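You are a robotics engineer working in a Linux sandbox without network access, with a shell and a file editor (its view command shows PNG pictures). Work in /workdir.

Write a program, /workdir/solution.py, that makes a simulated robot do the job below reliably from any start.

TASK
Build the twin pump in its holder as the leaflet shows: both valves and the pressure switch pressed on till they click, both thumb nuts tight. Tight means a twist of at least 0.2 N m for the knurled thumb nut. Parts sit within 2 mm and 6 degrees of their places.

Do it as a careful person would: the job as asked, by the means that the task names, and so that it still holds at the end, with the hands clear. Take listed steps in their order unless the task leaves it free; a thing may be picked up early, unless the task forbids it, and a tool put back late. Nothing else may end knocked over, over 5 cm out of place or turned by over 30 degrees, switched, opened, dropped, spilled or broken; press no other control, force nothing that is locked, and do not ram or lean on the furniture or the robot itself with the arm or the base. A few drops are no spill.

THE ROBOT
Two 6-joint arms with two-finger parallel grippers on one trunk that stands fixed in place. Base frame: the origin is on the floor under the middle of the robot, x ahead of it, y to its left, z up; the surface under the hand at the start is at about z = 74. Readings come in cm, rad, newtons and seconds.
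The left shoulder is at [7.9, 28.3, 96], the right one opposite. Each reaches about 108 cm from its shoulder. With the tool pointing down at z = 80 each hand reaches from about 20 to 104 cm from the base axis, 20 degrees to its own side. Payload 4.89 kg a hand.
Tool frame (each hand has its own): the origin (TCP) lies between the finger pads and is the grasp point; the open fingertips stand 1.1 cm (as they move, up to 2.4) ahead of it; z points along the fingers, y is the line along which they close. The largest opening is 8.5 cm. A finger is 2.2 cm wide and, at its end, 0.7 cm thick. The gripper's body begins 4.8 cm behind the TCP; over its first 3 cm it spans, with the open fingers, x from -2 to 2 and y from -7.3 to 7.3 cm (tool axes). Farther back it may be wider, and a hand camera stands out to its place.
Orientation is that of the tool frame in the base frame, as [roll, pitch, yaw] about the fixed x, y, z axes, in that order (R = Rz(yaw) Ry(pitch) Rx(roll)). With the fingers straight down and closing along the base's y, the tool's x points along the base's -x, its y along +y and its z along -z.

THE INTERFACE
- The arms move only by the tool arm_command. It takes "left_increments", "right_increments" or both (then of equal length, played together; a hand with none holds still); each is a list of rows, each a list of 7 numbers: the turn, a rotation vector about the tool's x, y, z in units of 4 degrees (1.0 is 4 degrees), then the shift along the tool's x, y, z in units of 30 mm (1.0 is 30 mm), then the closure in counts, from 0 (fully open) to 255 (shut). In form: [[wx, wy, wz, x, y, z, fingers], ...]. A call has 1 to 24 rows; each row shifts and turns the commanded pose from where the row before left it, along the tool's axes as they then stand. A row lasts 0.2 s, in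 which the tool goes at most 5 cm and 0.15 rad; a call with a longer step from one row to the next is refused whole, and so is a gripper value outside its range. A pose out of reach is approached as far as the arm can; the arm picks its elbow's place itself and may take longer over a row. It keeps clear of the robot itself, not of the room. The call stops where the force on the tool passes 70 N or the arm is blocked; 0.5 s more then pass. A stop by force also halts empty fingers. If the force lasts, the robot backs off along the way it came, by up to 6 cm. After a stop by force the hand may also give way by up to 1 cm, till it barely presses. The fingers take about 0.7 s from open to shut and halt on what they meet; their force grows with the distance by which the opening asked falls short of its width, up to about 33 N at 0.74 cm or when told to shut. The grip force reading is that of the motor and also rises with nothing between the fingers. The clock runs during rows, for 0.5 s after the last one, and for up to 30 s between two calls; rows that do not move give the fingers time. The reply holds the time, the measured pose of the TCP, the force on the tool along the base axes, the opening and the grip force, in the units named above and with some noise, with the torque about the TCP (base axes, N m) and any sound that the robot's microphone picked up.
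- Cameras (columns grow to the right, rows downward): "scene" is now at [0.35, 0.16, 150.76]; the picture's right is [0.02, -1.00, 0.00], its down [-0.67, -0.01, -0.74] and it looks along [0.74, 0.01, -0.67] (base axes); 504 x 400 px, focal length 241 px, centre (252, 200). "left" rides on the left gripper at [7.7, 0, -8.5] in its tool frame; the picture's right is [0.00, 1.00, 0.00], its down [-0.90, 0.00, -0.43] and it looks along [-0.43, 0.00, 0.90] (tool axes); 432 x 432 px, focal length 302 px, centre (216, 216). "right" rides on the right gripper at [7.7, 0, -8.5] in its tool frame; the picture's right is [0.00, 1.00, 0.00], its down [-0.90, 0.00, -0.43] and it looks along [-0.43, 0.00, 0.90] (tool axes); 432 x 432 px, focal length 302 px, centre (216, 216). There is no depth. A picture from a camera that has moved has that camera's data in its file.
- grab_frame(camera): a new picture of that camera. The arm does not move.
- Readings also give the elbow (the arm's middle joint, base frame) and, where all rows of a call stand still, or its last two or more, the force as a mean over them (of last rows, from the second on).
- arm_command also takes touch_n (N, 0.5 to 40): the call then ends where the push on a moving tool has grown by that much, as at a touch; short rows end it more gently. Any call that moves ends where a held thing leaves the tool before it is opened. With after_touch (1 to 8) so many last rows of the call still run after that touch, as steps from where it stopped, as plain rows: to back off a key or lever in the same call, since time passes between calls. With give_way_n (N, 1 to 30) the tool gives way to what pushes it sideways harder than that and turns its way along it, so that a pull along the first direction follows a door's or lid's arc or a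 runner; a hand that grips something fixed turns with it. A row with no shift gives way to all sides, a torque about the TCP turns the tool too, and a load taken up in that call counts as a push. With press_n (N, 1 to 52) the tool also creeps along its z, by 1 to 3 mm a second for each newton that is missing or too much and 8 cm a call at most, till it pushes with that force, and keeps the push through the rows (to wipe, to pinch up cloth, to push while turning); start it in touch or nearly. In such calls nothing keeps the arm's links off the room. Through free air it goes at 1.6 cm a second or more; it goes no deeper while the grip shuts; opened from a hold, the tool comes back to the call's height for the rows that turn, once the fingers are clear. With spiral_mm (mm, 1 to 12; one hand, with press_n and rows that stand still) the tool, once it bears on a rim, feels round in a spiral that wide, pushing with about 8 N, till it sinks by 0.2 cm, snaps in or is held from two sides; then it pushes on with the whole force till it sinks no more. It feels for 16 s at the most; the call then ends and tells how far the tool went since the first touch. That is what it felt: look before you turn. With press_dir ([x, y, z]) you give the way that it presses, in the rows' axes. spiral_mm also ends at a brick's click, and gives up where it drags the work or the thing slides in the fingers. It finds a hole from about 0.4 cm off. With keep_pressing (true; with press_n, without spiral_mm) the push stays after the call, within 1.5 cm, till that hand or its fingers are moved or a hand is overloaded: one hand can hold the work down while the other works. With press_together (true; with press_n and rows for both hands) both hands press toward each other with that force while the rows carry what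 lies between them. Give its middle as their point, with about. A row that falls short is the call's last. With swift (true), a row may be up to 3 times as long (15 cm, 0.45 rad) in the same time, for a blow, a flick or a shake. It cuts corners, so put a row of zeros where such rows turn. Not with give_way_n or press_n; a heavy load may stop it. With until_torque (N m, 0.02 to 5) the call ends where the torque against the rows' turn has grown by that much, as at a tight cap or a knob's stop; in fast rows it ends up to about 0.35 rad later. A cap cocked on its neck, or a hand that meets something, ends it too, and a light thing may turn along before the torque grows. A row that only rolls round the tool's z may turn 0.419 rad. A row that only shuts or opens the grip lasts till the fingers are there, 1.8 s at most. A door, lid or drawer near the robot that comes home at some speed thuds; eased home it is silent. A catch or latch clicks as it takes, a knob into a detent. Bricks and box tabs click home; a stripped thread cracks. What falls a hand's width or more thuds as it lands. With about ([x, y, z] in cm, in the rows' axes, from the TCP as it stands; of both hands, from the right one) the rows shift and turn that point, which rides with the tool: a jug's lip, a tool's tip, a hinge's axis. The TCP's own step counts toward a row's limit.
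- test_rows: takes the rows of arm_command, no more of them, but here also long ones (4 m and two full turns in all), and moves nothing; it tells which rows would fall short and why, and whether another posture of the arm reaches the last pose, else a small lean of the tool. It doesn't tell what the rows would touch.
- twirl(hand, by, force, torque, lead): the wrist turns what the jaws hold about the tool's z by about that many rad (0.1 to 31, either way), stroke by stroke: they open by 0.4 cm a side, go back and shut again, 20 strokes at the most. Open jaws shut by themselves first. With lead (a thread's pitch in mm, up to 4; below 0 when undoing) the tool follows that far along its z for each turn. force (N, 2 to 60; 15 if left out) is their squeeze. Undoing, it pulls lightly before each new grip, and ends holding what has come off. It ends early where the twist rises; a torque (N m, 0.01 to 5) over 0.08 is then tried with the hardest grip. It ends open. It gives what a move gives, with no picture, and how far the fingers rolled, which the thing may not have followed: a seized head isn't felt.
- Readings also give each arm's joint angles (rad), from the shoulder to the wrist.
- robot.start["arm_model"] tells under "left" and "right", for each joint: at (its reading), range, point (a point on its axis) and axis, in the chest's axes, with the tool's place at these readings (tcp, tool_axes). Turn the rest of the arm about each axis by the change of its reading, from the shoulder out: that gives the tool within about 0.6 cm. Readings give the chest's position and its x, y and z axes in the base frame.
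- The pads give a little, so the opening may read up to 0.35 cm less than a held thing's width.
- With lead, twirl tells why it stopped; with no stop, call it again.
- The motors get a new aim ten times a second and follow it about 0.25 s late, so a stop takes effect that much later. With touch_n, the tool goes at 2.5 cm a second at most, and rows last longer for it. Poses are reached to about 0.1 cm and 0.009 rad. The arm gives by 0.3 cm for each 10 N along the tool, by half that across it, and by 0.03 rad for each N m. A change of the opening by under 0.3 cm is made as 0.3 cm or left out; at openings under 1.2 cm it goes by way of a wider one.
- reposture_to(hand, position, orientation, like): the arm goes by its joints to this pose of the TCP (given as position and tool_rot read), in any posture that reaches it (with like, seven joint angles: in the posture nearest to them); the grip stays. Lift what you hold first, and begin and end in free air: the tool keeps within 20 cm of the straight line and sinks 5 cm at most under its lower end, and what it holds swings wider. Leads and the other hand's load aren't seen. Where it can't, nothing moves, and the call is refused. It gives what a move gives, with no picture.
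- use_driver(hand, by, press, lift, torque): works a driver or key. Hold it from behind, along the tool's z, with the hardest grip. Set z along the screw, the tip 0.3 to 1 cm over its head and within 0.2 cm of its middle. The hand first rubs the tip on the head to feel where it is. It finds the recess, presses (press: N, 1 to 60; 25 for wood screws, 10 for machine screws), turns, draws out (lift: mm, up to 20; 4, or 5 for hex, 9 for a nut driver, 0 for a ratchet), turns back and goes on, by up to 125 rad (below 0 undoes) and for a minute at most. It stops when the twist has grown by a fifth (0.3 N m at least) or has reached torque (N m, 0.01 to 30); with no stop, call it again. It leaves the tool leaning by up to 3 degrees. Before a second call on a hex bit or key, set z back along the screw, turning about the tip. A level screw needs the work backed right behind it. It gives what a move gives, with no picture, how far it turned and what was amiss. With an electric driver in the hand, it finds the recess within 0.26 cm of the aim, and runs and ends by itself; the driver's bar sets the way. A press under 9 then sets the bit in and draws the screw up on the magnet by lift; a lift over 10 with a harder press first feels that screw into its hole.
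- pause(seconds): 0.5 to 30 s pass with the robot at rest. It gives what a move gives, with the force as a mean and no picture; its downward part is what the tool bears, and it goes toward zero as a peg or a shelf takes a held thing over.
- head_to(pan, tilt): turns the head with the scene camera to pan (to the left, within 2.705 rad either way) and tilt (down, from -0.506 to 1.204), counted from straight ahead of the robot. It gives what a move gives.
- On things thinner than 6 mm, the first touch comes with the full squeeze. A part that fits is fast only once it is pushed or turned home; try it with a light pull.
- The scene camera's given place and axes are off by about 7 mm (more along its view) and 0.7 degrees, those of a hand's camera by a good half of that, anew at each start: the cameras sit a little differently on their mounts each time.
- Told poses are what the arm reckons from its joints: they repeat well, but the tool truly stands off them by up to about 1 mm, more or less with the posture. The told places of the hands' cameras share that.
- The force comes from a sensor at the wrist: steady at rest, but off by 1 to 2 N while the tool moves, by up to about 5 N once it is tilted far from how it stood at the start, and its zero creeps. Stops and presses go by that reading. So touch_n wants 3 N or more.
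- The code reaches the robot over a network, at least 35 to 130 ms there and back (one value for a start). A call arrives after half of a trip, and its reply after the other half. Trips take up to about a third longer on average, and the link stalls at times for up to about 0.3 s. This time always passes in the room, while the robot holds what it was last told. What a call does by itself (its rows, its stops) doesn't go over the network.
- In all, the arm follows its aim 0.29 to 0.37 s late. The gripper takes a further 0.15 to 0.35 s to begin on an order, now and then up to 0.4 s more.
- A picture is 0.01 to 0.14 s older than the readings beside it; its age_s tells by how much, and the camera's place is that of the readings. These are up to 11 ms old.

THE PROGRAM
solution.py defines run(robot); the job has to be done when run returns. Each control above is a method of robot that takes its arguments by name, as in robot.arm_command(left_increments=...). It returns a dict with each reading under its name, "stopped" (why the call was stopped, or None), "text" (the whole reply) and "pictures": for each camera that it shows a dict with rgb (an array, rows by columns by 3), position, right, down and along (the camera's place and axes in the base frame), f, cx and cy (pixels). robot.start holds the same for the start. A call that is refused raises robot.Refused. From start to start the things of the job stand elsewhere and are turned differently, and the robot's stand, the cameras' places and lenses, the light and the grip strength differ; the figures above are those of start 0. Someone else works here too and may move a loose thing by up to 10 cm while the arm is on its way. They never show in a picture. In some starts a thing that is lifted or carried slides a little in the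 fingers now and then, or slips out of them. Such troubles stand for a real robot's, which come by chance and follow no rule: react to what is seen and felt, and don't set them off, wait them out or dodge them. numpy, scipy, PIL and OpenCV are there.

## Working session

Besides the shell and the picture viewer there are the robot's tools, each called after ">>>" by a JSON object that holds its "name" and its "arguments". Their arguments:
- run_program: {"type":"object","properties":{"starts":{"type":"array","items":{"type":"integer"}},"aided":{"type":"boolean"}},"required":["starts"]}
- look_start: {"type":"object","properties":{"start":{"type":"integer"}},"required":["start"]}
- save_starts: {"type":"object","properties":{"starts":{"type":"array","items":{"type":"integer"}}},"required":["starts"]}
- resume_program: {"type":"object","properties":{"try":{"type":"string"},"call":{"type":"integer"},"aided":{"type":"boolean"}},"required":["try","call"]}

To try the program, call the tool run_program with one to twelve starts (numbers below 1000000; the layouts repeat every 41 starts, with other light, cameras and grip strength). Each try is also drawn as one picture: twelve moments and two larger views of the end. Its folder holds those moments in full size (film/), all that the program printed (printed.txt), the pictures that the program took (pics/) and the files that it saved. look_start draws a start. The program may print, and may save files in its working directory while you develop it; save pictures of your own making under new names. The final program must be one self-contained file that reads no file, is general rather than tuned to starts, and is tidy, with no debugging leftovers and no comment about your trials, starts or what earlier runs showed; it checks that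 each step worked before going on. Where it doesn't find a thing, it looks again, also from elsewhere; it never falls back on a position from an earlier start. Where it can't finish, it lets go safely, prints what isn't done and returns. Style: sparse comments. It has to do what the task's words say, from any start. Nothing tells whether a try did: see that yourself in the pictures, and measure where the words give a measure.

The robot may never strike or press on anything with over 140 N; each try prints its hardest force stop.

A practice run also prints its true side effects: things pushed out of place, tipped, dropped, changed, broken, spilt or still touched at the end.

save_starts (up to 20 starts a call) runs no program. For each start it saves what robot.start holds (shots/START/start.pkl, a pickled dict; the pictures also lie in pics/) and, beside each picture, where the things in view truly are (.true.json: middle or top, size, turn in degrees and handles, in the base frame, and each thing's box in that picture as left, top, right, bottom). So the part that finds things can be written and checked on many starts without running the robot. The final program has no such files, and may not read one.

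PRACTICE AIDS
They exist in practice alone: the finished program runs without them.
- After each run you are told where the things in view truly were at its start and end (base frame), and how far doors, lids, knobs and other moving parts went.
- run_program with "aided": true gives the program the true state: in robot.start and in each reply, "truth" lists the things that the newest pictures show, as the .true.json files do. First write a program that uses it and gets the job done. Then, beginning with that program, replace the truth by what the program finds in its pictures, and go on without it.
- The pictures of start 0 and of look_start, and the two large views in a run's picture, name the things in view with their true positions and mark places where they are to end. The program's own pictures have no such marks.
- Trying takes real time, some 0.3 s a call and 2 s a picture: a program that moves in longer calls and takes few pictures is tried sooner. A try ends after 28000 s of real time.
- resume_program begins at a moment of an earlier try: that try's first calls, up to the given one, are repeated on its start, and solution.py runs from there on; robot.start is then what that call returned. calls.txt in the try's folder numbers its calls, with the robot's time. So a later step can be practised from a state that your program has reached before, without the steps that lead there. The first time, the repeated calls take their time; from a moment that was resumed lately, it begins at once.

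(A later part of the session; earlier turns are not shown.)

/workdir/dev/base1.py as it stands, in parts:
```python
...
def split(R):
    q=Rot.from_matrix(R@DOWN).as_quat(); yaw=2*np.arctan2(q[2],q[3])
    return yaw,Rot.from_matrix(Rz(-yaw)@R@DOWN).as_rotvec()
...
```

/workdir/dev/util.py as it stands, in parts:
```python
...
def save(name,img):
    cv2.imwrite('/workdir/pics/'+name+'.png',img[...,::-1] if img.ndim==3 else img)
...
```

View /workdir/runs/038_start155/film.png

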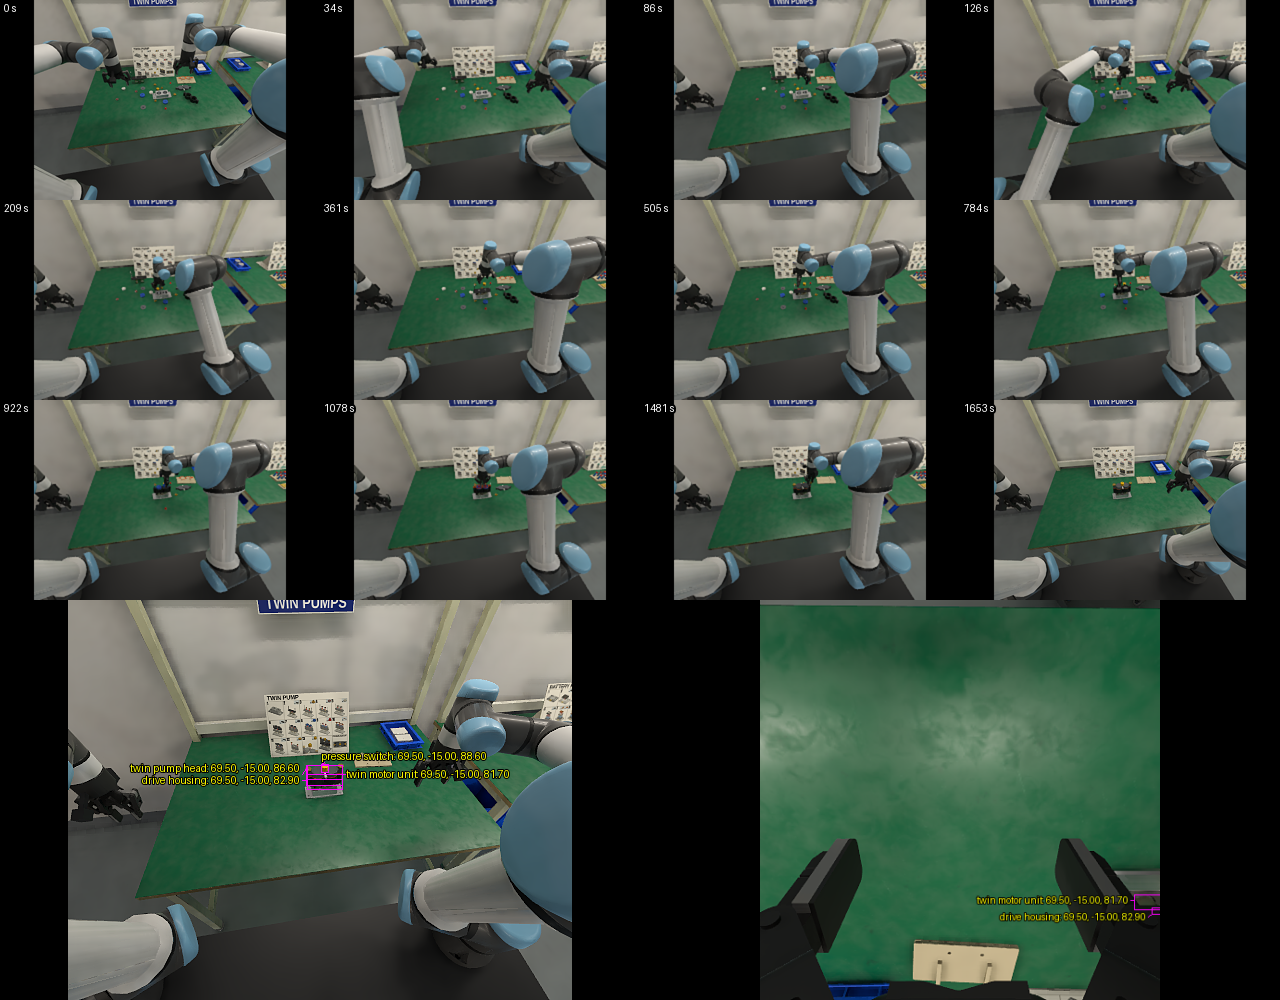

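```bash
cd /workdir && md5sum solution.py runs/038_start*/solution.py | awk '{print $1}' | sort | uniq -c; echo; cat runs/038_start155/printed.txt | tail -40; echo; ls runs/038_start155/pics | grep png | tail -12; echo; for d in runs/038_start*; do echo "$d: $(tail -1 $d/printed.txt)"; done
```

```text
     13 c584e017a9e8d5e3f745b4dac62245af

The pump is built.

708_right.png
710_right.png
712_right.png
714_right.png
716_right.png
719_right.png
722_right.png
725_right.png
732_right.png
734_right.png
742_right.png
744_right.png

runs/038_start101: The pump is built.
runs/038_start105: The pump is built.
runs/038_start112: The pump is built.
runs/038_start129: The pump is built.
runs/038_start134: The pump is built.
runs/038_start139: The pump is built.
runs/038_start155: The pump is built.
runs/038_start160: The pump is built.
runs/038_start167: The pump is built.
runs/038_start182: The pump is built.
runs/038_start217: The pump is built.
runs/038_start243: The pump is built.
```

```bash
cd /workdir && tail -30 runs/038_start155/calls.txt | cut -c1-220; echo; cat runs/038_start112/printed.txt | tail -40
```

```text
658 1598.8 s arm_command
659 1600.9 s arm_command
660 1600.9 s grab_frame
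661 1603.1 s arm_command
662 1604.6 s arm_command
663 1604.7 s grab_frame
664 1606.4 s arm_command
665 1610.1 s arm_command
666 1610.2 s grab_frame
667 1612.3 s arm_command
668 1613.8 s arm_command
669 1615.9 s arm_command
670 1617.0 s arm_command
671 1618.5 s arm_command
672 1620.8 s arm_command
673 1620.8 s grab_frame
674 1624.8 s arm_command
675 1624.8 s grab_frame
676 1627.1 s arm_command
677 1630.8 s arm_command
678 1633.5 s arm_command
679 1636.8 s arm_command
680 1637.7 s arm_command
681 1639.0 s arm_command
682 1641.3 s arm_command
683 1641.4 s grab_frame
684 1645.3 s arm_command
685 1645.4 s grab_frame
686 1651.3 s arm_command
687 1652.6 s arm_command

wobble plate: it is not where it was; trying again
valve plate: it slipped out of the fingers; trying again
The pump is built.
```

```bash
cd /workdir && python3 - <<'E'
import glob
from PIL import Image, ImageDraw
ds=sorted(glob.glob('runs/038_start*'))
W=Image.new('RGB',(4*432,3*432))
for i,d in enumerate(ds):
    p=sorted(glob.glob(d+'/pics/*.png'),key=lambda s:int(s.split('/')[-1].split('_')[0]))[-1]
    im=Image.open(p).convert('RGB').resize((432,432))
    ImageDraw.Draw(im).text((5,5),d.split('_')[-1]+' '+p.split('/')[-1],fill=(255,255,0))
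    W.paste(im,((i%4)*432,(i//4)*432))
W.save('final_closeups.png')
E
```

```text
(no output)
```

View /workdir/final_closeups.png

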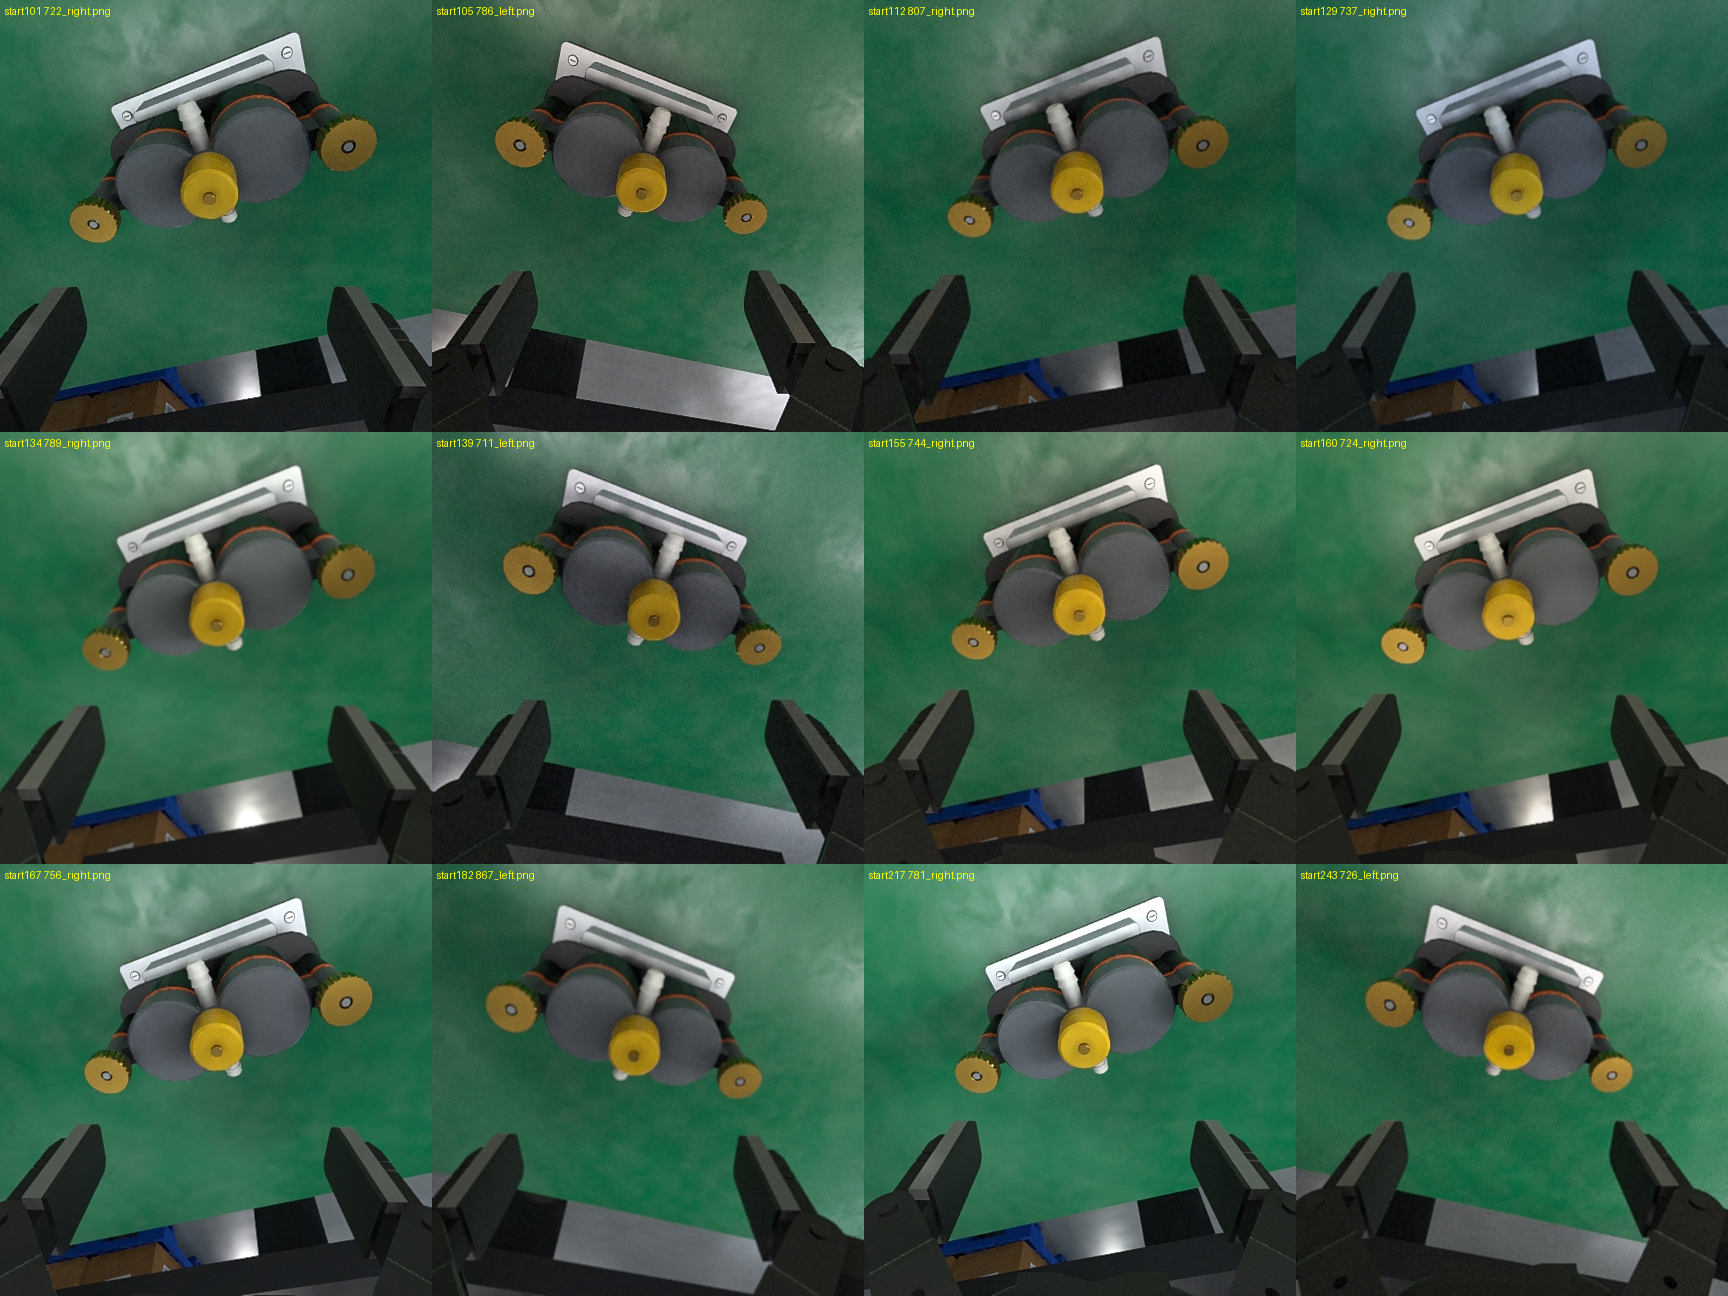

